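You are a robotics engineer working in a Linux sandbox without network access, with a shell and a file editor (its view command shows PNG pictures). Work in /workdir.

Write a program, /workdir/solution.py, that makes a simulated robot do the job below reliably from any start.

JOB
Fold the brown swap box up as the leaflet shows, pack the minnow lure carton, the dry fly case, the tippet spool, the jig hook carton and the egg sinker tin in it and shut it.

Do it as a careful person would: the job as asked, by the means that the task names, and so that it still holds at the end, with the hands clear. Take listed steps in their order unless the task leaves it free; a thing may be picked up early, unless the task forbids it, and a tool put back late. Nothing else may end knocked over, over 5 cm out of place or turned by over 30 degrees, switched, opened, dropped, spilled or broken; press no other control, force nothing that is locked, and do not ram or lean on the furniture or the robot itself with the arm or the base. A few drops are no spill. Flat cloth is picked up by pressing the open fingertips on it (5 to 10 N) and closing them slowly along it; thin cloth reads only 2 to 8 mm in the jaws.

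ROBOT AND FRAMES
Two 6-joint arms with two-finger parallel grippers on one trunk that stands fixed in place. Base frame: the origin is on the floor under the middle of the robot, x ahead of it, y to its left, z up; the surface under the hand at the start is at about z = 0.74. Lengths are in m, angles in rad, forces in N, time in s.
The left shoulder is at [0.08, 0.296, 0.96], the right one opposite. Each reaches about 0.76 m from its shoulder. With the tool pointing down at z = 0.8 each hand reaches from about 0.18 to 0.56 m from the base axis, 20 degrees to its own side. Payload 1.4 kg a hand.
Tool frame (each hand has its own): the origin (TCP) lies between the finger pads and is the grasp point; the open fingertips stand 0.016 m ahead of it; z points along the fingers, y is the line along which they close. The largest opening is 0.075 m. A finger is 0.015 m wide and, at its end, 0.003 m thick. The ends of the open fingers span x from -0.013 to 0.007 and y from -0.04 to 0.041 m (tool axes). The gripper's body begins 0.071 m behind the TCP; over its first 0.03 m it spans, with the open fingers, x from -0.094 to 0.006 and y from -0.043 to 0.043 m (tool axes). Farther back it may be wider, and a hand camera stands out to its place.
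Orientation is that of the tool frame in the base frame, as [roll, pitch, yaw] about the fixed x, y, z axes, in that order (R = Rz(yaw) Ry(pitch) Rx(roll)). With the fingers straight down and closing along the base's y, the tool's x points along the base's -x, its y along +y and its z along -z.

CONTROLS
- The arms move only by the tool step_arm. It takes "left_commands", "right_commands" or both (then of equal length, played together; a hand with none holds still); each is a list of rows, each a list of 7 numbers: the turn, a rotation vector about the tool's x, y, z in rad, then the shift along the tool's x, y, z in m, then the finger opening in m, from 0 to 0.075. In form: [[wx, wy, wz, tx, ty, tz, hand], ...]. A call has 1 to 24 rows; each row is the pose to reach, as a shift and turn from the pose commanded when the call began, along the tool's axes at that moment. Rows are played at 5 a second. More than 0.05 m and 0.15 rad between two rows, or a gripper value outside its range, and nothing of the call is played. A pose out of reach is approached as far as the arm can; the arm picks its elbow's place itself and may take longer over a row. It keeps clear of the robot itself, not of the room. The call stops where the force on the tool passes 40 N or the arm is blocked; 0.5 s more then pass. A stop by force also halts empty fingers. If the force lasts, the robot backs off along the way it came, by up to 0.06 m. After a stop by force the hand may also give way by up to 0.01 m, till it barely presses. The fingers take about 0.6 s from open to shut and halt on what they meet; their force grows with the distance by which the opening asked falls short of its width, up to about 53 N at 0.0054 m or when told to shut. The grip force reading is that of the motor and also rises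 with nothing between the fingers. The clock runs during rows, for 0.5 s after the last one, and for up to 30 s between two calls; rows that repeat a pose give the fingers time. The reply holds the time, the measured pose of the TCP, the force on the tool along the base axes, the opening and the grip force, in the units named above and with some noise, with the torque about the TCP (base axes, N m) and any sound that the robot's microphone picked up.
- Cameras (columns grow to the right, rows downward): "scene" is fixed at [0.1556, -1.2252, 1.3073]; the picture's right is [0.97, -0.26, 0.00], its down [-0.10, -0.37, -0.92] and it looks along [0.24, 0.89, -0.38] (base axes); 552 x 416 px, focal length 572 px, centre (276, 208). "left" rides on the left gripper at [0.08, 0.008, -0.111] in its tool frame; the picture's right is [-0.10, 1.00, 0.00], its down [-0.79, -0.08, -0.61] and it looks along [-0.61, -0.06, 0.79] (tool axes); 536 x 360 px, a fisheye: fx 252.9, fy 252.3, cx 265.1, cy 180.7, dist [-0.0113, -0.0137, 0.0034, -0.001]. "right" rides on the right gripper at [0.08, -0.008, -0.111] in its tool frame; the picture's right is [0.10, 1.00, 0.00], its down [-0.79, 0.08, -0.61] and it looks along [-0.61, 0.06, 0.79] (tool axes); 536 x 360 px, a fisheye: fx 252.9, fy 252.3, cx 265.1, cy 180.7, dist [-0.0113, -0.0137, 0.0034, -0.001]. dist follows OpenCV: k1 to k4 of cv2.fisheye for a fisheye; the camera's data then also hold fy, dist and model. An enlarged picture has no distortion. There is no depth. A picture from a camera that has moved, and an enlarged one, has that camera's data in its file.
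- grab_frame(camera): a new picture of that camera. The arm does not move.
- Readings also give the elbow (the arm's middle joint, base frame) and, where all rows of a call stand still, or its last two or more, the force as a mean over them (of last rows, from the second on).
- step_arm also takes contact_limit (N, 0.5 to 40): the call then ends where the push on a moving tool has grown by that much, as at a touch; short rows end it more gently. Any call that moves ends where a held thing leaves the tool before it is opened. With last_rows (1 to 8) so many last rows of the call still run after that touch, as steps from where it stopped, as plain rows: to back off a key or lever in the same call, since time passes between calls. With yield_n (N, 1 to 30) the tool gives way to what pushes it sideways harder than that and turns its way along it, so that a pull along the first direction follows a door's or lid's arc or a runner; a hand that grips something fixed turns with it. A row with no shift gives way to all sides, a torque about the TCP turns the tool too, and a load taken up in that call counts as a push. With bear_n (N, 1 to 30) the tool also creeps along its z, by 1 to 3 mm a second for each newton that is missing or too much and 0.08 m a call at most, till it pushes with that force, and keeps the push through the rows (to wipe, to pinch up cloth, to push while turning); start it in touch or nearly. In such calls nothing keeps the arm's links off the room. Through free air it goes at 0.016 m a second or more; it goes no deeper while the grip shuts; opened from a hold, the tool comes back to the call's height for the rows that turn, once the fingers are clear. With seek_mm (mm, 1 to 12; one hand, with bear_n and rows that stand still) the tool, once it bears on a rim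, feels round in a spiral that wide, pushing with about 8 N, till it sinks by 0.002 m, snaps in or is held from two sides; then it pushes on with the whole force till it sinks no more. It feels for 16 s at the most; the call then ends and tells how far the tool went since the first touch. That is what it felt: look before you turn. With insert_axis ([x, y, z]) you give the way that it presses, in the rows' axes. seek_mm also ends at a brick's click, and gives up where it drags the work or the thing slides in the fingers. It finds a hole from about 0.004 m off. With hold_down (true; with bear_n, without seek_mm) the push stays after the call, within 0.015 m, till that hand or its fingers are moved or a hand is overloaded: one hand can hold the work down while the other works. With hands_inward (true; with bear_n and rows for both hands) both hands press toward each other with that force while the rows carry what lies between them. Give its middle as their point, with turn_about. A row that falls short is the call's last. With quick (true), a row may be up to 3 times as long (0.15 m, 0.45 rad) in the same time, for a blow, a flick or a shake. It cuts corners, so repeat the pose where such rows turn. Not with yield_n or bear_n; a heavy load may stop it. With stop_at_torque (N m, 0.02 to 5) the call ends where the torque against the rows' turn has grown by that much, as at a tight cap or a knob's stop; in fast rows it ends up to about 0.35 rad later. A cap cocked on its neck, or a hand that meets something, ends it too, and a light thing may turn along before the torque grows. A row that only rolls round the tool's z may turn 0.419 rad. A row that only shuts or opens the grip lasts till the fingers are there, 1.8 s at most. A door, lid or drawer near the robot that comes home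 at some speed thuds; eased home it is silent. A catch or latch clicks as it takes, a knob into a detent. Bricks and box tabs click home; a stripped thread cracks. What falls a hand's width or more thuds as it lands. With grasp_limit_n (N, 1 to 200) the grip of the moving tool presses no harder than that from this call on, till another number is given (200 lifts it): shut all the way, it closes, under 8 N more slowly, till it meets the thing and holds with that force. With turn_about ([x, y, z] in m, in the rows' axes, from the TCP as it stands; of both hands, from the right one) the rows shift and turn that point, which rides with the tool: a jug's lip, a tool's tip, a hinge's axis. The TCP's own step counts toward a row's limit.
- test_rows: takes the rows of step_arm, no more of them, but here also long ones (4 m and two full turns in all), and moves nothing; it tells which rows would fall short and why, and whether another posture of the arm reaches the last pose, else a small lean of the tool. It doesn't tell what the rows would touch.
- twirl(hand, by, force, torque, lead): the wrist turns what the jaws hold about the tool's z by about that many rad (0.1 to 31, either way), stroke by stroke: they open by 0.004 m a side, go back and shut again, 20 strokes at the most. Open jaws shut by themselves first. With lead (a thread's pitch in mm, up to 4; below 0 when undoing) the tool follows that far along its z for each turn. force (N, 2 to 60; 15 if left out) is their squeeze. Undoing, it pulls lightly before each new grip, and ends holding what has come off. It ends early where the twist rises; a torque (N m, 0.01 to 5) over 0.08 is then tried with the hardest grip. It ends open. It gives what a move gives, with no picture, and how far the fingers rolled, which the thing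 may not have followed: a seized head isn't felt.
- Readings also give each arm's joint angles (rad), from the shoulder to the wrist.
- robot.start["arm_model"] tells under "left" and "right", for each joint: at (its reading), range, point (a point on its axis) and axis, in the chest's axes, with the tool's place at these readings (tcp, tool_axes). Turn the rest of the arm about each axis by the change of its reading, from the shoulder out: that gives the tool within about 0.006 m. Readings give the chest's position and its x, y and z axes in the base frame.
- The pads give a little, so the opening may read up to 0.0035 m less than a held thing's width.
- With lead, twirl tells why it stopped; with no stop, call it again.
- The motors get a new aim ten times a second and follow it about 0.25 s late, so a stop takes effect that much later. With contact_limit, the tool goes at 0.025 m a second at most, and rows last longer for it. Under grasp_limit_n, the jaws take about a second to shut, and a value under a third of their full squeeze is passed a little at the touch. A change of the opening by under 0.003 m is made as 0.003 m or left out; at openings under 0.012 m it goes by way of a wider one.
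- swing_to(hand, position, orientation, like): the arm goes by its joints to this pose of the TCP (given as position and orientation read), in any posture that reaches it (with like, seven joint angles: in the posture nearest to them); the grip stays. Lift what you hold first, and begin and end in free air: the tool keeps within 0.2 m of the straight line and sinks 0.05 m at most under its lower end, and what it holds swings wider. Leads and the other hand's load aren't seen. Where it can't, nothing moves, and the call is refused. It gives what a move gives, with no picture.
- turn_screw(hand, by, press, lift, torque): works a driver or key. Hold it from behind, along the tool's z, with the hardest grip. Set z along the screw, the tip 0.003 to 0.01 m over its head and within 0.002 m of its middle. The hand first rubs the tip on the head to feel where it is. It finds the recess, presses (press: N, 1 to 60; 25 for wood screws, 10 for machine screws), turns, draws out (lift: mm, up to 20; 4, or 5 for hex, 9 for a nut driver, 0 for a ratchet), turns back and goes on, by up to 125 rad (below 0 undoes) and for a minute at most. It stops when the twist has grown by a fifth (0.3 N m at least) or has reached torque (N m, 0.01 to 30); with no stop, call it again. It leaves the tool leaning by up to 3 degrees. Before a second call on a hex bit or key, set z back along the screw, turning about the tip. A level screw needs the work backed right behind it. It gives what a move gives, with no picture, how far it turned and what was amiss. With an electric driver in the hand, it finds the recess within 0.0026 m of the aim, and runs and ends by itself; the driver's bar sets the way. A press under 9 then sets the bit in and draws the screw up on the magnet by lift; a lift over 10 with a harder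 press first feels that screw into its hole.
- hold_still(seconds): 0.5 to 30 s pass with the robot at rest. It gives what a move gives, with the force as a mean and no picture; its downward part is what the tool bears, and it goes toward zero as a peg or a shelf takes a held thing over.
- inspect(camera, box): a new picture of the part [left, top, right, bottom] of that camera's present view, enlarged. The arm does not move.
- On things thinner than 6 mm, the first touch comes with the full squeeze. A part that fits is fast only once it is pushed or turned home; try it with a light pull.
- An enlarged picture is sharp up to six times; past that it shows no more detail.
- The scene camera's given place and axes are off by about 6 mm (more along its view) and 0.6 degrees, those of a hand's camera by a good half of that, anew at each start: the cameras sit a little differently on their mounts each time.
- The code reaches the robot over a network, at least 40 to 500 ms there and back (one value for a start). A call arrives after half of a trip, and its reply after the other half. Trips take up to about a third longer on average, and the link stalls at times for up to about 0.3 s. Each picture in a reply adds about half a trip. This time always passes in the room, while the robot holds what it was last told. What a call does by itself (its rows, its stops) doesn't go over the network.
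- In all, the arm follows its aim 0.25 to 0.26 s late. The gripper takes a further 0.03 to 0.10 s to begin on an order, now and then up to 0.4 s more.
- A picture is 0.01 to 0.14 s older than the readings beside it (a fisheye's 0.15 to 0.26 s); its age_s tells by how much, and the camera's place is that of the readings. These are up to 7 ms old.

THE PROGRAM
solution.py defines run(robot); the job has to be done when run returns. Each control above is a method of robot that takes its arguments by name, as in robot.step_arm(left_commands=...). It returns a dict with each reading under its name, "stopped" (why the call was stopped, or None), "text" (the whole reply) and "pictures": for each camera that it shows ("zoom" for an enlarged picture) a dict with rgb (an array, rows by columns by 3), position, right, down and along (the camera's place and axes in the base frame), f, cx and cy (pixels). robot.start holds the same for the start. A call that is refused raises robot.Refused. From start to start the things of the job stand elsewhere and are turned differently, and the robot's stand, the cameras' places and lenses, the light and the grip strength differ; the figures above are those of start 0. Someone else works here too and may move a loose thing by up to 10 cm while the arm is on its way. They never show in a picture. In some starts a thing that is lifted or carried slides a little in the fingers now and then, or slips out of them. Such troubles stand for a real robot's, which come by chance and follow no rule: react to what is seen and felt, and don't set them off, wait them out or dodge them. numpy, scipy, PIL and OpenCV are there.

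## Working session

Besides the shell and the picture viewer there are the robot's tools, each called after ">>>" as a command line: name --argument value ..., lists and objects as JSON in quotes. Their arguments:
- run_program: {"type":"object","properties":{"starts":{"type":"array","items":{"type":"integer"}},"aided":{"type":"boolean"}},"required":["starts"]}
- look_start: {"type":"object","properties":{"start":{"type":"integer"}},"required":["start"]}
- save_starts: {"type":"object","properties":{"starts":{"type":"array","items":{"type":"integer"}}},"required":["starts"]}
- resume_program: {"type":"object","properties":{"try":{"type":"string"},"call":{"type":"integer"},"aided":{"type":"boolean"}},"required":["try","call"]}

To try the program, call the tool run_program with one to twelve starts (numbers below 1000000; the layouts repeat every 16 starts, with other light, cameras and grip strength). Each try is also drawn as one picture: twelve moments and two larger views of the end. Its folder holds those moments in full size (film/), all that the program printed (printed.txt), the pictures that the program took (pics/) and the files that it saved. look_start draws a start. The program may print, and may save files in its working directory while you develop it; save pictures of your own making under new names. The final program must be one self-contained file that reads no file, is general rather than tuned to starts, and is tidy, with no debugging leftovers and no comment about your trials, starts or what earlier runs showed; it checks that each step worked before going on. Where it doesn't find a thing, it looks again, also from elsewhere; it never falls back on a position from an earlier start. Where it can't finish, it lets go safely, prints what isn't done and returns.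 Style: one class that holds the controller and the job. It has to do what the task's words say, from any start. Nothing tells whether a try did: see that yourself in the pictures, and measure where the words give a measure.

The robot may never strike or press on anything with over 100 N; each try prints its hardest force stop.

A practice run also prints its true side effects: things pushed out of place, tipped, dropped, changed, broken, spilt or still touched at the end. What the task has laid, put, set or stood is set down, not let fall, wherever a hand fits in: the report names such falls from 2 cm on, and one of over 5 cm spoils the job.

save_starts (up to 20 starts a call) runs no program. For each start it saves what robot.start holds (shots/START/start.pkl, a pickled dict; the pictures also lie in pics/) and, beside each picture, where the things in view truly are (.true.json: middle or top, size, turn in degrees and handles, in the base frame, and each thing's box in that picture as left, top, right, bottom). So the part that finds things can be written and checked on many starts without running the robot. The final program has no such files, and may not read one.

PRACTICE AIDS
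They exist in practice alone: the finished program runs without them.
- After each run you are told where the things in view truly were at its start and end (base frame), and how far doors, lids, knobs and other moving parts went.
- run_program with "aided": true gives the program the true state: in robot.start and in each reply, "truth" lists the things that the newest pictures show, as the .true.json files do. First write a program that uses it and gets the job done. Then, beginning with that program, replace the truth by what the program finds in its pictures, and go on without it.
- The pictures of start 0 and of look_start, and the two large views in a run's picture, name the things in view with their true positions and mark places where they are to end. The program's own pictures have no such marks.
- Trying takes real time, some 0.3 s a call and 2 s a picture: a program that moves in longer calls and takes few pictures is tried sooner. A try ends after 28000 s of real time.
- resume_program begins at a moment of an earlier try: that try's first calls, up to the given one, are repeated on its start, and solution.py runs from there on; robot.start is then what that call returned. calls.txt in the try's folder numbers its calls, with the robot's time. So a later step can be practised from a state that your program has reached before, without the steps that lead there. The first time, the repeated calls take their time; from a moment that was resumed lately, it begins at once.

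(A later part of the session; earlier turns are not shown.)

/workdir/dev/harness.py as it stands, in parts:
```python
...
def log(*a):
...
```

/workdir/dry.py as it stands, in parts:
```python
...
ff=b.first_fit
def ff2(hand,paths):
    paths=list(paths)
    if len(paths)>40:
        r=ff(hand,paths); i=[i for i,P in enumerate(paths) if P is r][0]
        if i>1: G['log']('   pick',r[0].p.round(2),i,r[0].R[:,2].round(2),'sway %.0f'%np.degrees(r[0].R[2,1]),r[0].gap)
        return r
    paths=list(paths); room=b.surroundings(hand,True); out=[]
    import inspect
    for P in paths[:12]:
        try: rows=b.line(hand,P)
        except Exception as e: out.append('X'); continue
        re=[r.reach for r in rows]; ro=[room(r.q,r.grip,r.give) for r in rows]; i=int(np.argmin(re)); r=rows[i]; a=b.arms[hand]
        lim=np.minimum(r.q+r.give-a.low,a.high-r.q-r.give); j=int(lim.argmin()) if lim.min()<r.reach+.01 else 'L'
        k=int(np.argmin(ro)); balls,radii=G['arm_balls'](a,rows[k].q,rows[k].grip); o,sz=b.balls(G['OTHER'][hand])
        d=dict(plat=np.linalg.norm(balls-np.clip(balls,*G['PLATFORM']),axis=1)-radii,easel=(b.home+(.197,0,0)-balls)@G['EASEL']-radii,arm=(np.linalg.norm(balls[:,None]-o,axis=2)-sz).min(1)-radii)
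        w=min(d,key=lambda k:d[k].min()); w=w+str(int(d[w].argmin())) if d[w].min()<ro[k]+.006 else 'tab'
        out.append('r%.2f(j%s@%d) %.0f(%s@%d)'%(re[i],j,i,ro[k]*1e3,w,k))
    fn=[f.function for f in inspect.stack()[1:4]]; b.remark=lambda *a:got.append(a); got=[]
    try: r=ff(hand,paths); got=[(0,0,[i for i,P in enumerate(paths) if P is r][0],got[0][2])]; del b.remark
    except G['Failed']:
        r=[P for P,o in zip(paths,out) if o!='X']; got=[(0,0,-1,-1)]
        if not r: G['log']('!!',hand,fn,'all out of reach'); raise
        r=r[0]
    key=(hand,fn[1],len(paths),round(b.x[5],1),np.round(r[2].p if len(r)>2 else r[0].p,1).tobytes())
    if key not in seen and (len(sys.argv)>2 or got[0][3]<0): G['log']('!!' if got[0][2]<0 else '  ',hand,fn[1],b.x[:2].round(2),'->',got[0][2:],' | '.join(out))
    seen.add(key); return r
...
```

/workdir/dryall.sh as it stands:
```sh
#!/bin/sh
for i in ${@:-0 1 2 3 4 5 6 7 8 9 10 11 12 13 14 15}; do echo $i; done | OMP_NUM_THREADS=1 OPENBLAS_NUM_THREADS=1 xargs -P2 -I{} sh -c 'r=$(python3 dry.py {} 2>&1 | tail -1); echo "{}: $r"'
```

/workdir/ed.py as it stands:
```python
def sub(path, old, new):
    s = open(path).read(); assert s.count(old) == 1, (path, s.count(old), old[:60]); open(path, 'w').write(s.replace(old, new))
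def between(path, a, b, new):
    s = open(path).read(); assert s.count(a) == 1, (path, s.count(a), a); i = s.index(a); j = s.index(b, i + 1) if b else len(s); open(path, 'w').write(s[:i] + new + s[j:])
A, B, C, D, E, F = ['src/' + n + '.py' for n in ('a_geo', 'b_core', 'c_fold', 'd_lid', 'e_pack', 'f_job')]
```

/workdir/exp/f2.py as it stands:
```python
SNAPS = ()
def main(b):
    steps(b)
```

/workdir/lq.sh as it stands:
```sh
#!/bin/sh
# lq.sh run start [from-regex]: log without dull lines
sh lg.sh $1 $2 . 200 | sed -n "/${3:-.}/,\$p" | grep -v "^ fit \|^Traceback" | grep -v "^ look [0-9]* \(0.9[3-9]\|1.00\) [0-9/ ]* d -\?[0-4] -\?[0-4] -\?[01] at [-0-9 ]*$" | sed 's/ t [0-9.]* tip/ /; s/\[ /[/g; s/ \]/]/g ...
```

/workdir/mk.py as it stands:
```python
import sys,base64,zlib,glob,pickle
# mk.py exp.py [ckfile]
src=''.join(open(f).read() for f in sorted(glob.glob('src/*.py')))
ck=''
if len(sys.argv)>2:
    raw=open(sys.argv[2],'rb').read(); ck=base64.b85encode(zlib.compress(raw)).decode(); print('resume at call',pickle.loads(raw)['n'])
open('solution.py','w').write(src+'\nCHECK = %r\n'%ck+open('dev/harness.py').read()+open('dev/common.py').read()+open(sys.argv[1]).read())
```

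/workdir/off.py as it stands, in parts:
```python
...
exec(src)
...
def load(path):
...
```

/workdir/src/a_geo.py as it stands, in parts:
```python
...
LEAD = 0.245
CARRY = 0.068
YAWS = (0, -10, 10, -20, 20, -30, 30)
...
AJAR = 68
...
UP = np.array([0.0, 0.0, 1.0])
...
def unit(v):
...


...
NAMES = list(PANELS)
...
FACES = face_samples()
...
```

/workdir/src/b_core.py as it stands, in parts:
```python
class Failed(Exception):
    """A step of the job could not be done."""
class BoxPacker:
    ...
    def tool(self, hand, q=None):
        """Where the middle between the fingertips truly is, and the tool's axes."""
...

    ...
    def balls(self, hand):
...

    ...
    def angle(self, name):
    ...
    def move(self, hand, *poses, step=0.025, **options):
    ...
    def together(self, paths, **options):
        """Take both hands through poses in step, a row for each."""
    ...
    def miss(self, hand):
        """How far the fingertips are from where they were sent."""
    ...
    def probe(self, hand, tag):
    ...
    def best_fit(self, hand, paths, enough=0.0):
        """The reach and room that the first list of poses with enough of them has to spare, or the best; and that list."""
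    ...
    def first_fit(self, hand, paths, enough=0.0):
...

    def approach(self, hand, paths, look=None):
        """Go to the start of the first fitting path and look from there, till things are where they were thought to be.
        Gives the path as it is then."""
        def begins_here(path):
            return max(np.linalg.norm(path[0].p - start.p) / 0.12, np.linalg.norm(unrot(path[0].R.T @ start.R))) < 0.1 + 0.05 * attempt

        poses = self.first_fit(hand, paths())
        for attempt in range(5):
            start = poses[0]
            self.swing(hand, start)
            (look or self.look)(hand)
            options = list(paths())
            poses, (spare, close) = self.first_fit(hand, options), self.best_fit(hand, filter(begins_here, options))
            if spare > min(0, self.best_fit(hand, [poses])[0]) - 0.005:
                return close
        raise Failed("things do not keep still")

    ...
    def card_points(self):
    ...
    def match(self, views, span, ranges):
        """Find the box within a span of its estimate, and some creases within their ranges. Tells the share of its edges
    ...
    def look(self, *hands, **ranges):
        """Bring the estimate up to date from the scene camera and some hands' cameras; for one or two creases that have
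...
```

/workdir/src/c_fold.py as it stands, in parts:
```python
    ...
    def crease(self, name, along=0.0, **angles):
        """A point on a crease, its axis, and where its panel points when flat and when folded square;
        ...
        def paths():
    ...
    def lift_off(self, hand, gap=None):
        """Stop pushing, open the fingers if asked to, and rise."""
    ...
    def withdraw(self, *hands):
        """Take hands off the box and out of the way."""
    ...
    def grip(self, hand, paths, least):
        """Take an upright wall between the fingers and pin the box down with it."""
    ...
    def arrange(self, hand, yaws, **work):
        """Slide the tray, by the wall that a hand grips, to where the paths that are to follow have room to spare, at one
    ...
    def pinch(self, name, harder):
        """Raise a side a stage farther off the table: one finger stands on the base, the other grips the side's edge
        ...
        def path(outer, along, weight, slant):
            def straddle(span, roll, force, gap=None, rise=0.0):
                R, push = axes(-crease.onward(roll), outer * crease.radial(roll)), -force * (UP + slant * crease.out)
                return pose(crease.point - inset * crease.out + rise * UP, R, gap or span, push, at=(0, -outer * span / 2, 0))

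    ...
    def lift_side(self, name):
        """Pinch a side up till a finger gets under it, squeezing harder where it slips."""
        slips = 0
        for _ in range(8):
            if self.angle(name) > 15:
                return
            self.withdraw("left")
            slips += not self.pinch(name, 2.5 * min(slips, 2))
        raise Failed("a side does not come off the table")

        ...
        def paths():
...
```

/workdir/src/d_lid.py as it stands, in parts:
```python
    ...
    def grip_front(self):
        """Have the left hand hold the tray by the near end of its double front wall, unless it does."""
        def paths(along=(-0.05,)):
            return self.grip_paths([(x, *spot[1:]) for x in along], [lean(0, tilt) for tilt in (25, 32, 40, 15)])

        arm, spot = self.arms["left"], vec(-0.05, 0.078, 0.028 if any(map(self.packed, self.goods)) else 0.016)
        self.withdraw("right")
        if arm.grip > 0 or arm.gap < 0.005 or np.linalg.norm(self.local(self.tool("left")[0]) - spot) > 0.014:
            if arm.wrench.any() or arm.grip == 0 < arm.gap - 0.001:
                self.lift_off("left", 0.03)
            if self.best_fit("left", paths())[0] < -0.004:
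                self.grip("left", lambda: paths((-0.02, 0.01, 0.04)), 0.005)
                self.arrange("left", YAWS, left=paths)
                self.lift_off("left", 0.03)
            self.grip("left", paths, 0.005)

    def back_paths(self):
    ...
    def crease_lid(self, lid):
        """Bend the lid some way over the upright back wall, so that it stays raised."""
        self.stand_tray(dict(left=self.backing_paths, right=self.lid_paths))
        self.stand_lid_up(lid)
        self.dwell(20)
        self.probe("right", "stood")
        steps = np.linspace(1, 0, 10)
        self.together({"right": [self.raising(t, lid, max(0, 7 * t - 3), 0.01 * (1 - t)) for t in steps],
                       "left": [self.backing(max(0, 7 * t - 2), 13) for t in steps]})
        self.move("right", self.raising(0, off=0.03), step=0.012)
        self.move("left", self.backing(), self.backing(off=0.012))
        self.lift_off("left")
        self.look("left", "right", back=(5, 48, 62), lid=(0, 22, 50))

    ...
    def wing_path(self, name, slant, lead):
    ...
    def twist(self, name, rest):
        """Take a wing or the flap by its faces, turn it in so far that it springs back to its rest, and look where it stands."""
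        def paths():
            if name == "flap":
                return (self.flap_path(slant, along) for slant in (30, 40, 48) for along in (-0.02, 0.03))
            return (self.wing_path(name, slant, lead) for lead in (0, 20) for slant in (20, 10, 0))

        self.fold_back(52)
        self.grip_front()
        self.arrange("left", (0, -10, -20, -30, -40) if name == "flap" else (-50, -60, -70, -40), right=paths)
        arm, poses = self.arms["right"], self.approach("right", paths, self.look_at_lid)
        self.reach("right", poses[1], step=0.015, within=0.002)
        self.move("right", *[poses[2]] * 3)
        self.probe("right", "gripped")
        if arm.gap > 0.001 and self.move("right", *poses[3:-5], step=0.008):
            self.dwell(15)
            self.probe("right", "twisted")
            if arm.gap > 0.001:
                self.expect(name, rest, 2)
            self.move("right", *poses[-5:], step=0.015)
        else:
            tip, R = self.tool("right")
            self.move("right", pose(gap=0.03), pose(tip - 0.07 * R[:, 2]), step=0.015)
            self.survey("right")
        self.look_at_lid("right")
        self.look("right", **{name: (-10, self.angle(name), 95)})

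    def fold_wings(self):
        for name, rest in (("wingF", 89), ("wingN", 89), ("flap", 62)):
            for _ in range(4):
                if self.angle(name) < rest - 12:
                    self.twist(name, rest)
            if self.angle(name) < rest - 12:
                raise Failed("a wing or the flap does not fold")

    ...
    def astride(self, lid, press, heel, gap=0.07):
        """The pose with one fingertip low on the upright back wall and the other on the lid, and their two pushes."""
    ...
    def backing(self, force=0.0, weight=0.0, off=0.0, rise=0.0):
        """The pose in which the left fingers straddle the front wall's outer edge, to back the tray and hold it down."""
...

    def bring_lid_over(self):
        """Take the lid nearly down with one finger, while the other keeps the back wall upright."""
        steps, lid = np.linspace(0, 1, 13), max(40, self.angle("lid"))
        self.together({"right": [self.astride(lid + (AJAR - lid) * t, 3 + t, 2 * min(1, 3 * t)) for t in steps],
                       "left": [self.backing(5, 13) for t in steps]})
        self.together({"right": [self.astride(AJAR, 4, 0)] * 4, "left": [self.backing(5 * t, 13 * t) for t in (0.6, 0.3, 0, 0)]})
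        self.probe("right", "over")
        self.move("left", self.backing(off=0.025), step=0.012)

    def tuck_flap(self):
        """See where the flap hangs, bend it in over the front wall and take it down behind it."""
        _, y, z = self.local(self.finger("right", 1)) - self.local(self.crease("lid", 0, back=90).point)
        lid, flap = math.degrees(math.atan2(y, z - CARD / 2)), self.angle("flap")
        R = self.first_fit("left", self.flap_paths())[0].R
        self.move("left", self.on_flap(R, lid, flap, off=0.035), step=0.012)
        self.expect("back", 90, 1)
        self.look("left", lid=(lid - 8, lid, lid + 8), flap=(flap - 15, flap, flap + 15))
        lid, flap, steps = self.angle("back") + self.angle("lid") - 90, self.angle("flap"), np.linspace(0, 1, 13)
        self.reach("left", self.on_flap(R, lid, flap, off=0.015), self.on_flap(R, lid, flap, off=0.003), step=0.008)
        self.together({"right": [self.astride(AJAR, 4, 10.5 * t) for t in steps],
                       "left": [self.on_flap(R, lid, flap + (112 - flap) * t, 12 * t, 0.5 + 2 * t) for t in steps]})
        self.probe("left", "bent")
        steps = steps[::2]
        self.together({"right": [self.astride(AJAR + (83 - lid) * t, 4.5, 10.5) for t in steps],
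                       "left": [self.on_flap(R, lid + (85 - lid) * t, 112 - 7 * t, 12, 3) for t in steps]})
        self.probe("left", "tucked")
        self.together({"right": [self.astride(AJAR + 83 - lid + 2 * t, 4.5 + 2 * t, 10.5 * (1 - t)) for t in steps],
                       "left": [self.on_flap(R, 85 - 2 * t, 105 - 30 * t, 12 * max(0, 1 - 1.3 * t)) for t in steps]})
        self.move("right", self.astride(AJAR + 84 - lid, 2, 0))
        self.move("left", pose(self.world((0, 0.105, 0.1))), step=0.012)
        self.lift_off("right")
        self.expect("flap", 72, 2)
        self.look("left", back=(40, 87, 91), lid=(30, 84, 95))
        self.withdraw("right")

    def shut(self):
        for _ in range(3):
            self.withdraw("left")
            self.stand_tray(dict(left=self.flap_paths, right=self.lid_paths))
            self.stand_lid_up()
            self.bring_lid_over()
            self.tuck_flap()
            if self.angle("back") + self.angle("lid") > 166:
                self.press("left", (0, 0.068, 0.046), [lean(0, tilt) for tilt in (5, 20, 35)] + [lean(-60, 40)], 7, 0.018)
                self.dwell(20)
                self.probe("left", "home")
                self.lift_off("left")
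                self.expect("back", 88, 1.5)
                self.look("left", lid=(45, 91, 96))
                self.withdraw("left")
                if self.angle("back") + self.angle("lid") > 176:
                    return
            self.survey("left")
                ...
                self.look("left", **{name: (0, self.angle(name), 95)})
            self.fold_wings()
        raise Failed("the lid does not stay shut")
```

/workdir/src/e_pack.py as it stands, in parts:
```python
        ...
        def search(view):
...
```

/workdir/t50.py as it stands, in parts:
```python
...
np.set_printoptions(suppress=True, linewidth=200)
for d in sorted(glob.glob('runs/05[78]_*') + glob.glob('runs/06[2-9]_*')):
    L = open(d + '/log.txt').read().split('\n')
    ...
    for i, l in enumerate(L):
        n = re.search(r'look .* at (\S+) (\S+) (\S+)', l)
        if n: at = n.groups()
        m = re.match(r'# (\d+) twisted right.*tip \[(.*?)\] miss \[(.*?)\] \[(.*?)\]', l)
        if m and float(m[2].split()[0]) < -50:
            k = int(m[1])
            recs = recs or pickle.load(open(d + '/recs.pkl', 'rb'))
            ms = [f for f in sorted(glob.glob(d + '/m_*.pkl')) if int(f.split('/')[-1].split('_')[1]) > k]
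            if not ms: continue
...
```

```bash
cd /workdir && cat > /tmp/e.py <<'EOF'
from ed import *
sub(A, "CARRY = 0.068", "CARRY = 0.078")
sub(D, "return (self.wing_path(name, slant, lead) for lead in (0, 20) for slant in (20, 10, 0))", "return (self.wing_path(name, slant, lead) for slant in (20, 10, 0) for lead in (0, 20))")
sub(D, """(-50, -60, -70, -40), right=paths)""", """(-50, -60, -70, -40), right=lambda: itertools.islice(paths(), 2))""")
EOF
PYTHONPATH=. python3 /tmp/e.py && python3 mk.py exp/f2.py && sh dryall.sh; for i in $(seq 0 15); do echo "-- $i"; sed -n '/== fold_wings/,/== pack/p' /tmp/dry$i/log.txt | grep -E "arrange|twist" | cut -c1-250; done
```

```text
0: dry ok 460 calls 894 s
1: dry ok 466 calls 914 s
2: dry ok 505 calls 980 s
3: dry ok 462 calls 906 s
4: dry ok 458 calls 898 s
5: dry ok 459 calls 892 s
6: dry ok 445 calls 866 s
7: dry ok 509 calls 1011 s
8: dry ok 470 calls 913 s
9: dry ok 520 calls 1035 s
10: dry ok 506 calls 1002 s
11: dry ok 461 calls 906 s
12: dry ok 471 calls 929 s
13: dry ok 459 calls 896 s
14: dry ok 547 calls 1072 s
15: dry ok 457 calls 890 s
-- 0
  remark arrange 0.014 [  0.385  -0.086 -50.   ]
  remark arrange 0.011 [  0.46   -0.134 -40.   ]
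  remark arrange -0.027 [  0.435  -0.187 -30.   ]
   right twist [ 0.44 -0.19] -> (4, np.float64(-0.009)) r0.10(j3@12) -11(arm39@13) | r0.21(j3@12) -15(arm39@13) | r0.22(j3@16) -3(arm39@13) | r0.24(jL@12) -10(arm39@12) | r0.22(jL@12) -0(plat28@12) | r0.19(jL@12) -5(arm39@12)
-- 1
  remark arrange 0.013 [  0.41   -0.173 -60.   ]
  remark arrange 0.014 [  0.41  -0.2  -50.  ]
  remark arrange -0.017 [  0.46   -0.216 -30.   ]
   right twist [ 0.46 -0.22] -> (1, np.float64(-0.01)) r0.27(j3@16) -20(tab@13) | r0.26(jL@12) -1(arm25@12) | r0.22(jL@12) -6(arm39@13) | r0.20(jL@12) -13(tab@12) | r0.16(jL@12) -1(arm39@12) | r0.19(j4@12) -4(tab@12)
-- 2
  remark arrange 0.013 [  0.385  -0.092 -50.   ]
  remark arrange 0.011 [  0.398  -0.149 -40.   ]
  remark arrange -0.03 [  0.405  -0.106 -20.   ]
   right twist [ 0.41 -0.11] -> (4, np.float64(-0.007)) r0.01(j3@12) -17(arm39@13) | r0.09(j3@12) -26(arm39@13) | r0.14(j3@16) -3(arm39@13) | r0.24(jL@12) -18(arm39@13) | r0.22(j3@16) 2(plat28@12) | r0.18(jL@12) -8(tab@12)
-- 3
  remark arrange 0.013 [  0.41  -0.13 -60.  ]
  remark arrange 0.013 [  0.41   -0.129 -40.   ]
  remark arrange -0.018 [  0.46   -0.202 -30.   ]
   right twist [ 0.46 -0.2 ] -> (4, np.float64(-0.007)) r0.19(j3@12) -22(arm39@13) | r0.29(j3@16) -2(arm36@12) | r0.26(jL@12) -8(arm39@13) | r0.23(jL@12) -11(arm39@12) | r0.19(jL@12) 2(arm39@12) | r0.21(jL@12) -8(arm39@12)
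-- 4
  remark arrange 0.012 [  0.385  -0.133 -60.   ]
  remark arrange 0.011 [  0.41   -0.162 -40.   ]
  remark arrange -0.027 [  0.449  -0.186 -30.   ]
-- 5
  remark arrange 0.015 [  0.41   -0.098 -50.   ]
  remark arrange 0.012 [  0.41  -0.15 -40.  ]
  remark arrange -0.026 [  0.46   -0.174 -30.   ]
-- 6
  remark arrange 0.014 [  0.385  -0.107 -50.   ]
  remark arrange 0.012 [  0.41   -0.159 -40.   ]
  remark arrange -0.028 [  0.46   -0.113 -20.   ]
-- 7
  remark arrange 0.011 [  0.41   -0.181 -70.   ]
  remark arrange 0.012 [  0.398  -0.213 -50.   ]
  remark arrange -0.02 [  0.396  -0.265 -40.   ]
   right twist [ 0.4  -0.27] -> (1, np.float64(-0.011)) r0.10(j3@16) -22(arm39@13) | r0.25(j3@16) -2(arm36@12) | r0.17(j3@16) -7(arm39@13) | r0.23(jL@12) -5(arm39@12) | r0.20(j3@16) -11(tab@7) | r0.19(jL@12) -8(arm39@12)
-- 8
  remark arrange 0.013 [  0.41   -0.177 -60.   ]
  remark arrange 0.014 [  0.41   -0.203 -50.   ]
  remark arrange -0.017 [  0.46   -0.219 -30.   ]
   right twist [ 0.46 -0.22] -> (1, np.float64(-0.01)) r0.26(j3@16) -20(arm39@13) | r0.22(jL@12) -1(arm25@12) | r0.17(jL@12) -8(arm39@12) | r0.16(jL@12) -14(arm39@12) | r0.12(jL@12) -2(arm39@12) | r0.16(j4@12) -3(arm39@12)
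-- 9
  remark arrange 0.011 [  0.41   -0.197 -70.   ]
  remark arrange 0.012 [  0.401  -0.204 -50.   ]
  remark arrange -0.02 [  0.399  -0.256 -40.   ]
   right twist [ 0.4  -0.26] -> (1, np.float64(-0.012)) r0.08(j3@16) -21(arm39@13) | r0.22(j3@16) -3(arm36@12) | r0.14(j3@16) -7(arm39@13) | r0.20(jL@12) -6(arm39@13) | r0.17(j3@16) -9(tab@7) | r0.14(jL@12) -6(arm39@12)
-- 10
  remark arrange 0.014 [  0.385  -0.13  -50.   ]
  remark arrange 0.009 [  0.395  -0.127 -40.   ]
  remark arrange -0.022 [  0.395  -0.237 -40.   ]
   right twist [ 0.39 -0.24] -> (1, np.float64(-0.012)) r0.07(j3@16) -21(arm35@12) | r0.20(j3@16) -3(arm36@12) | r0.11(j3@16) -6(arm39@13) | r0.29(jL@12) -11(arm39@13) | r0.13(j3@16) -10(tab@7) | r0.22(jL@12) -4(plat28@12)
-- 11
  remark arrange 0.013 [  0.41  -0.14 -60.  ]
  remark arrange 0.013 [  0.41   -0.163 -40.   ]
  remark arrange -0.024 [ 0.435 -0.205  0.   ]
-- 12
  remark arrange 0.011 [  0.41   -0.182 -70.   ]
  remark arrange 0.014 [  0.41   -0.214 -50.   ]
  remark arrange -0.017 [  0.46  -0.23 -30.  ]
   right twist [ 0.46 -0.23] -> (5, np.float64(-0.008)) r0.28(j3@16) -18(arm39@13) | r0.29(jL@12) -2(arm25@12) | r0.25(jL@12) -11(arm39@12) | r0.25(jL@12) -13(arm39@12) | r0.21(jL@12) 0(arm39@12) | r0.26(jL@12) 1(arm39@12)
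-- 13
  remark arrange 0.013 [  0.41   -0.124 -60.   ]
  remark arrange 0.012 [  0.41   -0.153 -40.   ]
  remark arrange -0.026 [  0.46   -0.176 -30.   ]
-- 14
  remark arrange -0.008 [  0.36   -0.232 -70.   ]
  remark arrange 0.012 [  0.41   -0.239 -50.   ]
  remark arrange -0.018 [  0.46  -0.23 -30.  ]
   right twist [ 0.46 -0.23] -> (5, np.float64(-0.009)) r0.23(j3@16) -18(arm39@13) | r0.27(jL@12) -3(arm36@12) | r0.22(jL@12) -12(arm39@12) | r0.22(jL@12) -14(arm39@12) | r0.19(jL@12) -1(arm39@12) | r0.24(j4@12) 0(arm39@12)
-- 15
  remark arrange 0.014 [  0.385  -0.085 -50.   ]
  remark arrange 0.012 [  0.435  -0.142 -40.   ]
  remark arrange -0.027 [  0.45   -0.099 -20.   ]
```

```bash
cd /workdir && cat > t51.py <<'EOF'
from off import *
np.set_printoptions(suppress=True, linewidth=200)
for d in sorted(glob.glob('runs/05[78]_*') + glob.glob('runs/06[2-9]_*')):
    L = open(d + '/log.txt').read().split('\n')
    recs = None
    for i, l in enumerate(L):
        n = re.search(r'look .* at (\S+) (\S+) (\S+)', l)
        if n: at = n.groups()
        m = re.match(r'# (\d+) twisted right.*tip \[(.*?)\] miss \[(.*?)\] \[(.*?)\]', l)
        if m and abs(float(m[2].split()[0])) > 50:
            name = 'wingN' if float(m[2].split()[0]) < 0 else 'wingF'
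            k = int(m[1])
            recs = recs or pickle.load(open(d + '/recs.pkl', 'rb'))
            ms = [f for f in sorted(glob.glob(d + '/m_*.pkl')) if int(f.split('/')[-1].split('_')[1]) > k]
            if not ms: continue
            b = load(ms[0])[0]
            for r in recs:
                if len(r) > 5 and r[5] == k:
                    arm = b.arms[r[0]]; arm.q_sent, arm.q, arm.gap = r[1], r[2], r[6]
            p, R = b.tool('right')
            down = unit(b.crease(name, 0.01).point - b.crease(name).point)
            A, a = b.balls('right')
            cp = b.card_points(); keep = FACES.panel != NAMES.index(name)
            D = np.linalg.norm(A[:, None] - cp[keep], axis=2) - a[:, None]
            i, j = np.unravel_index(D.argmin(), D.shape)
            print(name, 'slant %.0f' % np.degrees(np.arccos(R[:, 2] @ down)), 'miss', m[4].split()[2], d[5:], *at, 'card %.0f' % (D.min() * 1e3), i, NAMES[FACES.panel[keep][j]], 'flap %.0f' % b.angle('flap'), 'lid %.0f' % (b.angle('lid') + b.angle('back')))
EOF
python3 t51.py | sort -k1,1 -k3,3n | cut -c1-170 | awk '{print $1,$3,$5,$6,$7,$8,$9,$11,$12,$13,$17}' | column -c 200
```

```text
bash: column: command not found
```

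```bash
cd /workdir && python3 t51.py | sort -k1,1 -k3,3n | awk '{print substr($1,5),$3,$5,substr($6,1,4) substr($6,10),$7,$8,$9,$11,$12,$13,$17}' | paste - - 
```

```text
F 4 -1.4 057_9 397 -179 -50 3 22 flap 70	F 5 -1.8 058_42 389 -148 -50 5 19 flap 72
F 7 -1.9 058_41 397 -182 -50 -2 4 flap 70	F 9 -1.7 062_50 402 -91 -50 -3 4 flap 73
F 10 -0.9 058_24 411 -179 -50 -6 4 flap 67	F 10 -1.1 057_24 408 -186 -50 -4 4 flap 70
F 10 -1.2 062_57 398 -183 -50 -6 4 flap 72	F 10 -1.2 063_73 396 -184 -50 -7 4 flap 73
F 10 -1.4 063_59 415 -142 -50 -6 4 flap 72	F 10 -1.5 057_39 399 -183 -50 -6 4 flap 72
F 10 -1.5 063_60 411 -180 -50 -7 4 flap 71	F 10 -1.6 058_36 412 -110 -50 -7 4 flap 72
F 10 -1.6 058_55 399 -184 -50 -9 4 flap 72	F 10 -1.6 062_49 408 -187 -50 -11 4 flap 69
F 10 -1.6 062_52 409 -111 -50 -6 4 flap 71	F 10 -1.6 063_63 408 -86 -50 -10 4 flap 72
F 10 -1.6 063_65 408 -181 -50 -11 4 flap 71	F 10 -1.8 062_51 412 -134 -50 -4 4 flap 73
F 10 -1.9 058_43 411 -144 -50 -5 4 flap 72	F 10 -1.9 063_66 401 -94 -51 -4 4 flap 73
F 10 -2.1 063_57 396 -182 -50 -7 4 flap 63	F 10 -2.2 063_78 387 -236 -60 -4 4 flap 72
F 10 -2.4 057_25 399 -180 -50 -7 4 flap 72	F 10 -2.7 058_44 409 -184 -50 -6 4 flap 74
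F 10 -3.4 057_17 410 -187 -50 -11 4 flap 70	F 11 -2.7 063_71 397 -183 -51 -10 4 flap 71
F 12 -1.6 058_46 385 -237 -60 -14 3 flap 72	F 12 -1.6 062_62 382 -233 -60 -13 3 flap 75
F 12 -1.7 057_30 389 -231 -60 -11 3 flap 74	F 14 -1.2 062_58 385 -149 -51 -6 16 flap 68
F 17 -1.4 057_26 387 -150 -50 -4 19 flap 69	F 20 -0.8 063_70 410 -106 -50 -3 4 flap 69
F 20 -1. 062_53 406 -109 -50 -3 4 flap 70	F 20 -1. 062_54 406 -104 -50 -4 4 flap 72
F 20 -1.1 058_38 405 -106 -50 -1 4 flap 70	F 20 -1.1 058_45 409 -106 -50 -5 4 flap 67
F 20 -1.2 057_18 402 -92 -50 0 22 flap 71	F 20 -1.3 058_35 412 -131 -49 1 4 flap 71
F 20 -1.3 063_54 406 -107 -50 -2 4 flap 71	F 20 -1.4 057_21 407 -111 -50 -4 4 flap 70
F 20 -1.4 057_47 405 -91 -50 -3 4 flap 70	F 20 -1.4 062_48 408 -114 -50 -1 4 flap 70
F 20 -1.4 063_69 407 -107 -50 -6 4 flap 71	F 20 -1.7 058_32 410 -111 -50 -2 4 flap 70
F 25 -0.8 062_61 405 -106 -50 -10 3 flap 59	F 26 -1.3 062_56 375 -224 -70 -9 16 flap 69
N 1 5.6 063_57 413 -171 -70 -11 11 flap 63	N 1 5.6 063_66 400 -93 -50 -11 11 flap 73
N 1 6.2 063_63 404 -86 -51 -10 11 flap 73	N 3 1.4 062_49 409 -183 -50 50 14 flap 68
N 3 2. 062_62 409 -234 -50 52 14 flap 74	N 3 2.1 057_30 405 -231 -49 62 14 flap 74
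N 4 1. 058_24 411 -171 -49 75 14 lid 64	N 4 1.1 057_17 410 -180 -50 55 14 flap 70
N 4 1.1 062_56 408 -178 -50 56 14 flap 70	N 4 2.1 058_44 406 -181 -50 57 14 flap 73
N 4 2.2 058_36 413 -106 -49 36 14 flap 72	N 5 1. 062_61 434 -98 -40 46 14 flap 60
N 5 1.3 058_55 397 -179 -49 52 14 flap 70	N 5 1.3 062_57 396 -178 -49 66 14 flap 70
N 5 2. 058_43 408 -142 -49 58 14 flap 72	N 6 1.2 057_25 396 -176 -50 68 14 flap 72
N 6 1.3 058_46 403 -231 -50 47 14 flap 72	N 6 1.4 057_39 396 -181 -50 48 14 flap 72
N 6 1.5 058_35 409 -128 -49 90 14 lid 70	N 6 1.5 062_51 410 -130 -49 87 14 lid 70
N 6 2. 062_48 408 -111 -50 36 14 flap 71	N 6 2.4 058_32 410 -107 -50 39 14 flap 70
N 7 1.9 057_47 407 -85 -50 69 14 flap 69	N 7 1.9 062_52 408 -105 -49 43 14 flap 70
N 7 2. 057_18 402 -88 -50 69 14 flap 70	N 7 2.1 062_50 402 -88 -49 70 14 flap 70
N 7 2.2 058_38 408 -102 -50 47 14 flap 70	N 7 3.1 062_53 407 -108 -49 47 14 flap 70
N 8 1.9 058_41 402 -176 -59 100 14 lid 71	N 8 2.4 058_45 412 -104 -50 63 14 flap 68
N 8 3.4 057_21 409 -108 -49 52 14 flap 68	N 10 1.6 063_54 432 -100 -50 -7 11 flap 68
N 10 1.6 063_70 430 -100 -51 -10 11 flap 69	N 10 1.7 063_71 405 -179 -59 -8 11 flap 70
N 10 1.9 063_59 410 -140 -49 -7 11 flap 71	N 10 2.3 063_73 395 -181 -49 -9 11 flap 74
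N 10 2.9 063_69 407 -105 -49 -11 11 flap 72	N 11 1.9 057_26 398 -140 -60 96 14 lid 69
N 15 1.6 057_9 410 -192 -69 94 14 lid 68	N 18 -0.2 062_54 407 -99 -50 125 7 sideN 73
N 20 1. 063_65 410 -174 -50 -6 11 flap 69	N 20 1.2 063_60 409 -176 -50 -2 11 flap 71
N 20 1.3 063_78 404 -235 -50 -3 20 flap 72	N 22 5.4 058_42 400 -135 -69 127 0 sideN 70
N 24 4.6 062_58 418 -129 -69 118 7 sideN 68	
```

```bash
cd /workdir && cat > /tmp/e.py <<'EOF'
from ed import *
sub(D, "for slant in (20, 10, 0) for lead in (0, 20))", "for lead in (0, 20) for slant in (20, 15, 10))")
sub(D, """right=lambda: itertools.islice(paths(), 2))""", """right=paths)""")
sub(D, """self.approach("right", paths, self.look_at_lid)""", """self.approach("right", paths, self.look_at_lid, 0.014)""")
sub(B, "def approach(self, hand, paths, look=None):", "def approach(self, hand, paths, look=None, enough=0.0):")
sub(B, "poses = self.first_fit(hand, paths())\n", "poses = self.first_fit(hand, paths(), enough)\n")
sub(B, "self.first_fit(hand, options), self.best_fit(hand, filter(begins_here, options))", "self.first_fit(hand, options, enough), self.best_fit(hand, filter(begins_here, options), enough)")
sub(B, "if spare > min(0, self.best_fit", "if spare > min(enough, self.best_fit")
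sub('dry.py', "def ff2(hand,paths):", "def ff2(hand,paths,en=0.):")
sub('dry.py', "try: r=ff(hand,paths);", "try: r=ff(hand,paths,en);")
sub('dry.py', "(len(sys.argv)>2 or got[0][3]<0)", "(len(sys.argv)>2 or got[0][3]<0 or en)")
EOF
PYTHONPATH=. python3 /tmp/e.py && python3 mk.py exp/f2.py && sh dryall.sh | grep -v "dry ok"; for i in $(seq 0 15); do echo "-- $i"; sed -n '/== fold_wings/,/== pack/p' /tmp/dry$i/log.txt | grep -E "arrange|twist" | cut -c1-62 | sed 's/remark arrange//; s/right twist.*->//; s/np.float64//; s/  */ /g' | tr '\n' ' '; echo; done
```

```text
-- 0
 0.015 [ 0.41 -0.111 -50. ]  (1, (0.032)) r0.08(j  0.015 [ 0.41 -0.111 -50. ]  (2, (0.016)) r0.14(j  0.015 [ 0.41 -0.098 0. ]  (4, (0.02)) r0.26(jL 
-- 1
 0.015 [ 0.41 -0.175 -50. ]  (2, (0.04)) r-0.01(j  0.015 [ 0.41 -0.175 -50. ]  (1, (0.015)) r0.19(j  0.013 [ 0.435 -0.205 0. ]  (4, (0.014)) r0.41(j 
-- 2
 0.014 [ 0.4 -0.092 -50. ]  (1, (0.033)) r0.09(j  0.014 [ 0.4 -0.092 -50. ]  (5, (0.014)) r0.12(j  0.015 [ 0.41 -0.106 0. ]  (4, (0.023)) r0.25(j 
-- 3
 0.015 [ 0.41 -0.131 -50. ]  (1, (0.029)) r0.06(j  0.015 [ 0.41 -0.131 -50. ]  (1, (0.017)) r0.17(j  0.012 [ 0.46 -0.164 0. ]  (4, (0.016)) r0.36(j 
-- 4
 0.015 [ 0.41 -0.11 -50. ]  (1, (0.024)) r0.05(j  0.015 [ 0.41 -0.11 -50. ]  (2, (0.016)) r0.11(j  0.015 [ 0.41 -0.092 0. ]  (4, (0.019)) r0.27(j 
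-- 5
 0.015 [ 0.41 -0.098 -50. ]  (0, (0.025)) r0.15(j  0.014 [ 0.41 -0.123 -50. ]  (2, (0.015)) r0.20(j  0.015 [ 0.41 -0.107 0. ]  (4, (0.023)) r0.25(j 
-- 6
 0.015 [ 0.41 -0.107 -50. ]  (1, (0.036)) r0.10(j  0.015 [ 0.41 -0.107 -50. ]  (2, (0.015)) r0.15(j  0.014 [ 0.41 -0.112 0. ]  (4, (0.024)) r0.24(j 
-- 7
 0.014 [ 0.398 -0.188 -50. ]  (2, (0.023)) X | r0.  0.015 [ 0.398 -0.188 -50. ]  (4, (0.014)) r0.14(j  0.012 [ 0.423 -0.211 0. ]  (4, (0.013)) r0.44(j 
-- 8
 0.015 [ 0.41 -0.178 -50. ]  (2, (0.034)) X | r0.  0.015 [ 0.41 -0.178 -50. ]  (1, (0.016)) r0.18(j  0.013 [ 0.435 -0.187 0. ]  (4, (0.014)) r0.32(j 
-- 9
 0.014 [ 0.401 -0.179 -50. ]  (2, (0.028)) X | r0.  0.015 [ 0.401 -0.179 -50. ]  (4, (0.014)) r0.15(j  0.012 [ 0.426 -0.198 0. ]  (4, (0.013)) r0.37(j 
-- 10
 0.014 [ 0.397 -0.13 -50. ]  (1, (0.036)) r0.10(j  0.012 [ 0.403 -0.179 -60. ]  (5, (0.016)) r0.19(j  0.01 [ 0.422 -0.194 0. ]  (4, (0.013)) r0.42(j 
-- 11
 0.015 [ 0.41 -0.141 -50. ]  (1, (0.019)) r0.02(j  0.015 [ 0.41 -0.141 -50. ]  (2, (0.019)) r0.15(j  0.015 [ 0.41 -0.15 0. ]  (4, (0.027)) r0.33(j 
-- 12
 0.015 [ 0.41 -0.189 -50. ]  (2, (0.026)) X | r0.  0.015 [ 0.41 -0.189 -50. ]  (1, (0.017)) r0.16(j  0.013 [ 0.435 -0.189 0. ]  (4, (0.014)) r0.42(j 
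-- 13
 0.015 [ 0.41 -0.1 -50. ]  (1, (0.031)) r0.08(j  0.014 [ 0.41 -0.1 -50. ]  (5, (0.014)) r0.12(j  0.015 [ 0.41 -0.108 0. ]  (4, (0.023)) r0.23(j 
-- 14
 0.013 [ 0.385 -0.238 -60. ]  (2, (0.018)) X | r0.  0.015 [ 0.41 -0.239 -50. ]  (2, (0.018)) r0.08(j  0.013 [ 0.435 -0.231 -10. ]  (4, (0.019)) r0.33(j 
-- 15
 0.014 [ 0.41 -0.115 -50. ]  (1, (0.031)) r0.07(j  0.015 [ 0.41 -0.115 -50. ]  (2, (0.017)) r0.15(j  0.015 [ 0.41 -0.099 0. ]  (4, (0.021)) r0.24(j 
```

```bash
cd /workdir && grep -h "over right" runs/05[6-8]_*/log.txt runs/06[23]_*/log.txt | sed 's/.*miss \[//; s/\].*//' | awk '{print $3}' | sort -n | tr '\n' ' '; cat > /tmp/e.py <<'EOF'
from ed import *
# pinch
sub(C, "-force * (UP + slant * crease.out)", "-force * (UP + max(slant, 0.006 * roll) * crease.out)")
between(C, '''        """Pinch a side up till a finger gets under it, squeezing harder where it slips."""''', '''        raise Failed("a side does not come off the table")''',
'''        """Pinch a side up till a finger gets under it, squeezing harder where its edge slips and less where the blank does."""
        harder = 0
        for attempt in range(8):
            if self.angle(name) > 15.6 - 0.3 * attempt:
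                return
            self.withdraw("left")
            place = self.x[0]
            raised = self.pinch(name, harder)
            harder = -2 if abs(self.x[0] - place) > 0.006 else 0 if raised else min(harder + 2.5, 5)
''')
# grip_front
between(D, '''            if self.best_fit("left", paths())[0] < -0.004:''', '''            self.grip("left", paths, 0.005)
''', '''            if self.best_fit("left", paths((-0.05, -0.02, 0.01, 0.04)))[0] < -0.008:
                self.withdraw("left")
                self.grip("right", lambda: paths((0.04, 0, -0.05)), 0.005)
                self.arrange("right", YAWS)
                self.withdraw("right")
            if self.best_fit("left", paths())[0] < -0.004:
                self.grip("left", lambda: paths((-0.02, 0.01, 0.04)), 0.005)
                self.arrange("left", YAWS, left=paths)
                self.lift_off("left", 0.03)
''')
# lid
sub(D, '''        self.probe("right", "stood")
        steps = np.linspace(1, 0, 10)
''', '''        self.probe("right", "stood")
        self.let_lid_back(lid)

    def let_lid_back(self, lid):
        """Let the upright back wall and the lid spring back, and take the hands off."""
        steps = np.linspace(1, 0, 10)
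''')
sub(D, 'self.look("left", "right", back=(5, 48, 62), lid=(0, 22, 50))', 'self.look("left", "right", back=(5, 48, 66), lid=(0, 22, 55))')
between(D, '''    def fold_wings(self):''', '''            if self.angle(name) < rest - 12:
                raise''', '''    def fold_wings(self, slack=12):
        for name, rest in (("wingF", 89), ("wingN", 89), ("flap", 62)):
            for attempt in range(4):
                if self.angle(name) < rest - (12 if attempt else slack):
                    self.twist(name, rest)
''')
between(D, '''    def bring_lid_over(self):''', '''    def tuck_flap(self):''', '''    def bring_lid_over(self):
        """Take the lid nearly down with one finger, while the other keeps the back wall upright; where something holds it up,
        let it back. Tells whether it came down."""
        def lower(steps):
            self.together({"right": [self.astride(lid + (AJAR - lid) * t, 3 + t, 2 * min(1, 3 * t)) for t in steps],
                           "left": [self.backing(5, 13) for t in steps]})

        lid = max(40, self.angle("lid"))
        lower(np.linspace(0, 1, 13))
        self.probe("right", "lowered")
        if self.miss("right")[2] > 0.007:
            lower(np.linspace(1, 0, 13))
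            self.let_lid_back(lid)
            return False
        self.together({"right": [self.astride(AJAR, 4, 0)] * 4, "left": [self.backing(5 * t, 13 * t) for t in (0.6, 0.3, 0, 0)]})
        self.probe("right", "over")
        self.move("left", self.backing(off=0.025), step=0.012)
        return True

''')
sub(D, '''        """See where the flap hangs, bend it in over the front wall and take it down behind it."""''',
 '''        """See where the flap hangs, bend it in over the front wall and take it down behind it. Tells whether the lid stays down."""''')
sub(D, '''        self.look("left", back=(40, 87, 91), lid=(30, 84, 95))
        self.withdraw("right")
''', '''        self.look("left", back=(40, 87, 91), lid=(30, 84, 95))
        self.withdraw("right")
        return self.angle("back") + self.angle("lid") > 166
''')
sub(D, '''            self.bring_lid_over()
            self.tuck_flap()
            if self.angle("back") + self.angle("lid") > 166:
''', '''            if self.bring_lid_over() and self.tuck_flap():
''')
sub(D, "            self.fold_wings()\n", "            self.fold_wings(3)\n")
EOF
PYTHONPATH=. python3 /tmp/e.py; sed -n '/^def rim_samples/,/^def panel_map/p' src/a_geo.py; sh lq.sh 063 63 '== shut' | cut -c1-170 | head -70
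```

```text
-13.1 -7.6 -7.5 -7.4 -7.4 -7.3 -7.2 -7.2 -7.1 -7. -6.9 -6.9 -6.8 -6.8 -6.6 -6.6 -6.6 -6.6 -6.6 -6.6 -6.5 -6.5 -6.4 -6.3 -6.3 -6.2 -6.1 -6.1 -6.1 -6.1 -6.1 -6. -6. -6. -5.9 -5.9 -5.9 -5.9 -5.8 -5.8 -5.8 -5.8 -5.7 -5.7 -5.7 -5.6 -5.6 -5.6 -5.5 -5.4 -5.4 -5.4 -5.4 -5.4 -5.3 -5.3 -5.1 -5.1 -5. -4.9 -4.9 -4.7 -2.2 13.6 14.3 14.9 def rim_samples():
    """Points along every panel's outline, with the outward direction, the panel, and the crease there (0: cut edge)."""
    edges = {tuple(np.r_[a, b].round(4)): i for i, panel in enumerate(PANELS.values())
             for a, b in zip(panel.outline, np.roll(panel.outline, -1, 0))}
    rows = []
    for (x0, y0, x1, y1), i in edges.items():
        length, twin = math.hypot(x1 - x0, y1 - y0), edges.get((x1, y1, x0, y0))
        if length > 0.008:
            for t in np.linspace(0.003, length - 0.003, max(2, int(length / 0.005))) / length:
                rows.append(([x0 + (x1 - x0) * t, y0 + (y1 - y0) * t, CARD / 2], [(y1 - y0) / length, (x0 - x1) / length, 0],
                             i, 0 if twin is None else max(i, twin)))
    return SimpleNamespace(**dict(zip(("point", "outward", "panel", "crease"), map(np.array, zip(*rows)))))


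def panel_map():
===== shut
 look 0789 0.77 lead 1 d -1 4 -0 at 411 -91 2 back 40/39 lid 20/21
 look 0793 0.79 lead 13 d 4 -6 -1 at 415 -96 1 back 41/39 lid 19/21
 look 0798 0.74 218/305 376/501 d -1 2 0 at 414 -94 2 
# 800 backed left  [0.8 75.8 39.1] miss [0. -4. -1.7] [0.2 -0. -0.3] F [-2.1 5.5 15.] gap 0.013 grip 3.8
# 802 raised right  [-2.3 -66.6 56.2] miss [-1.9 -2.1 -3.9] [-0.1 0.5 -0.1] F [2.2 -4.2 1.2] gap 0.0702 grip 1.2
# 804 over right  [-2.5 -70.7 63.5] miss [-1.9 -16.9 13.6] [-0.9 1. -1.2] F [1.8 -10.2 8.7] gap 0.0697 grip 0.0
 look 0809 0.87 lead 26 d -4 15 1 at 410 -79 3 lid 46/44 flap 66/66 bearF 89/101 bearN 90/102 wingN 84/76
# 816 bent left  [1.4 32.4 139.] miss [1.6 -6.7 3.7] [-1.6 -0.3 0.1] F [-10.1 18.1 0.] gap 0.0 grip 40.0
# 817 TEXT ['right hand out of reach, approached as far as the arm can: row 7 (row 7: the arm would meet the other arm; short by 0.004 m and 0.052 rad)']
 remark sync right False
 remark sync left False
# 819 tucked left  [10.3 49.4 66.7] miss [0. 0. 0.] [0. 0. 0.] F [-0.9 11.7 10.1] gap 0.0 grip 39.7
# 820 STOP stopped in row 1 (left hand): the arm was blocked (hand on something outside); the command
# 820 TEXT ['left hand out of reach, approached as far as the arm can: row 1 (row 1: the arm would meet the other arm; short by 0.011 m and 0.017 rad)', 'right hand out o
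 remark sync left True
 remark sync right True
 look 0829 0.36 lead 6 d 0 0 0 at 410 -79 3 back 87/71 lid 84/32 flap 72/83
 look 0829 0.68 lead 101 span 110 d 1 64 -1 at 411 -16 2 back 65/71 lid 41/32
 look 0834 0.86 lead 68 d 3 0 -0 at 414 -15 2 back 55/? lid 15/26 flap 76/83
 look 0837 0.86 lead 11 d 0 0 0 at 414 -15 2 lid 16/26 flap 75/83 wingF 92/?
 look 0840 0.86 lead 25 d 0 -0 0 at 414 -15 2 lid 16/26 flap 75/83 wingN 74/75
 look 0844 0.83 239/280 408/496 d -1 0 0 at 413 -15 2 
 remark arrange 0.015 [0.41 -0.11 -50.]
 look 0858 0.80 lead 23 d -2 1 0 at 408 -109 -50 back 52/? lid 17/? flap 75/83
# 865 gripped right  [-102.7 -129.2 153.3] miss [0.9 0.2 -0.3] [0.2 -0.5 -0.1] F [3.6 1.5 0.6] gap 0.002 grip 51.4
# 866 STOP stopped in row 16 (right hand): the held thing left the tool; the commanded pose is now th
 remark sync left True
 remark sync right True
 look 0873 0.82 lead 87 d 4 -2 -0 at 412 -111 -50 back 32/? lid 22/? wingN 74/84
 look 0876 0.85 lead 108 d -0 -0 0 at 412 -111 -50 back 32/? lid 22/? wingN 74/84
 look 0879 0.82 lead 8 d -0 -0 0 at 412 -111 -50 wingN 74/84
 remark arrange 0.015 [0.412 -0.111 -49.851]
 look 0884 0.82 lead 179 d -0 1 0 at 412 -109 -50 back 32/? lid 22/? wingN 74/84
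# 888 gripped right  [-103.4 -171.8 130.9] miss [-1. -0.5 -1.3] [-0.3 0.2 0.1] F [-2. -3.4 0.1] gap 0.0022 grip 50.8
# 889 STOP stopped in row 17 (right hand): the held thing left the tool; the commanded pose is now th
 remark sync left True
 remark sync right True
 look 0896 0.84 lead 19 d -2 -11 3 at 410 -121 -47 back 32/? lid 22/19 wingN 74/81
 look 0899 0.84 lead 44 d 1 1 -0 at 410 -120 -47 back 32/? lid 21/19 wingN 74/81
 look 0902 0.85 lead 4 d -0 0 -0 at 410 -120 -47 wingN 74/81
 look 0906 0.78 lead 7 d 2 0 0 at 412 -120 -47 wingN 81/81
 look 0915 0.83 423/470 355/473 d 0 0 -1 at 412 -119 -47 
 remark arrange 0.015 [0.41 -0.09 0.]
 look 0926 0.75 lead 30 d 1 3 -1 at 411 -88 -1 back 36/36 lid 18/?
 look 0931 0.77 251/288 308/437 d 3 0 0 at 414 -88 -1 
# 938 backed left  [-0.3 78.2 38.6] miss [-1.1 -1.5 -2.2] [0.5 0.1 0.2] F [-1.3 1.6 14.3] gap 0.0125 grip 4.2
# 940 raised right  [-3.3 -66.2 56.7] miss [-3.2 -1.6 -3.2] [-0. 0.5 0.1] F [-2.1 -3.2 4.1] gap 0.0702 grip 1.0
# 942 over right  [-3. -56.5 42.5] miss [-2.9 -2.5 -7.4] [-1.1 0.6 0.3] F [2. -1.6 0.5] gap 0.0702 grip 0.3
 look 0947 0.93 lead inf d -2 -4 0 at 411 -91 -0 lid 75/74 flap 79/80
# 950 bent left  [0.4 55.9 69.1] miss [0.3 -12.7 1.9] [-2.3 -0. 0.1] F [-2.8 11.3 1.9] gap 0.0 grip 39.0
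# 951 tucked left  [0.9 62.7 42.1] miss [0.9 -9.9 2.9] [-2.5 -0. -0.1] F [1.1 8.4 3.2] gap 0.0 grip 39.4
 look 0959 0.75 lead 45 d 0 6 -1 at 412 -85 -1 back 75/73 lid 60/60 flap 73/83
 look 0964 0.79 lead 109 d 1 -1 1 at 413 -86 -0 back 51/? lid 53/50
 look 0967 0.79 lead 20 d -0 -0 0 at 413 -86 -0 wingF 87/?
 look 0970 0.80 lead inf d 0 -0 -0 at 413 -86 -0 wingN 84/84
 look 0974 0.78 lead 205 d -3 1 0 at 410 -85 -0 back 51/52 lid 51/50
 look 0979 0.72 195/207 323/515 d 2 -3 -0 at 412 -88 -1 
# 984 backed left  [1.5 77.5 38.4] miss [0.6 -2.3 -2.4] [0.3 -0.3 0.] F [-0.9 2.3 15.3] gap 0.013 grip 4.9
# 986 raised right  [-0.4 -65.7 42.7] miss [-0.4 -9.1 -9.5] [-2.5 -0.1 -0.2] F [-2. -3.5 2.4] gap 0.0702 grip 1.7
# 988 over right  [-4. -57.2 42.5] miss [-4. -3.2 -7.4] [-1.2 1.1 0.] F [0.2 -1.1 -1.6] gap 0.07 grip 0.1
 look 0993 0.92 lead 28 d -0 -5 0 at 412 -93 -0 lid 75/74 flap 81/83
# 995 bent left  [1.9 56.1 69.9] miss [1.9 -12.8 4.3] [-2.3 -0.6 0.1] F [-8.6 14.1 2.1] gap 0.0 grip 39.6
# 996 tucked left  [2.6 63.2 44.9] miss [2.5 -9.5 5.7] [-2.4 -0.2 -0.1] F [0.6 8.9 4.1] gap 0.0 grip 39.5
 look 1004 0.87 lead 13 d 0 5 -0 at 412 -88 -0 back 87/86 lid 85/86 flap 72/90
 look 1009 0.93 281/315 244/249 d 0 -0 -0 at 412 -88 -1 flap 72/90
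# 1013 home left  [-1.2 70. 45.] miss [-1.2 1.9 -1.] [0.3 -0.1 -0.2] F [-1.8 2. 8.8] gap 0.0178 grip 0.1
 look 1018 0.94 lead 167 d 0 1 0 at 412 -87 -0 lid 91/92 flap 72/87
MARK shut 1020 1933.7 real 3814 cpu 198
```

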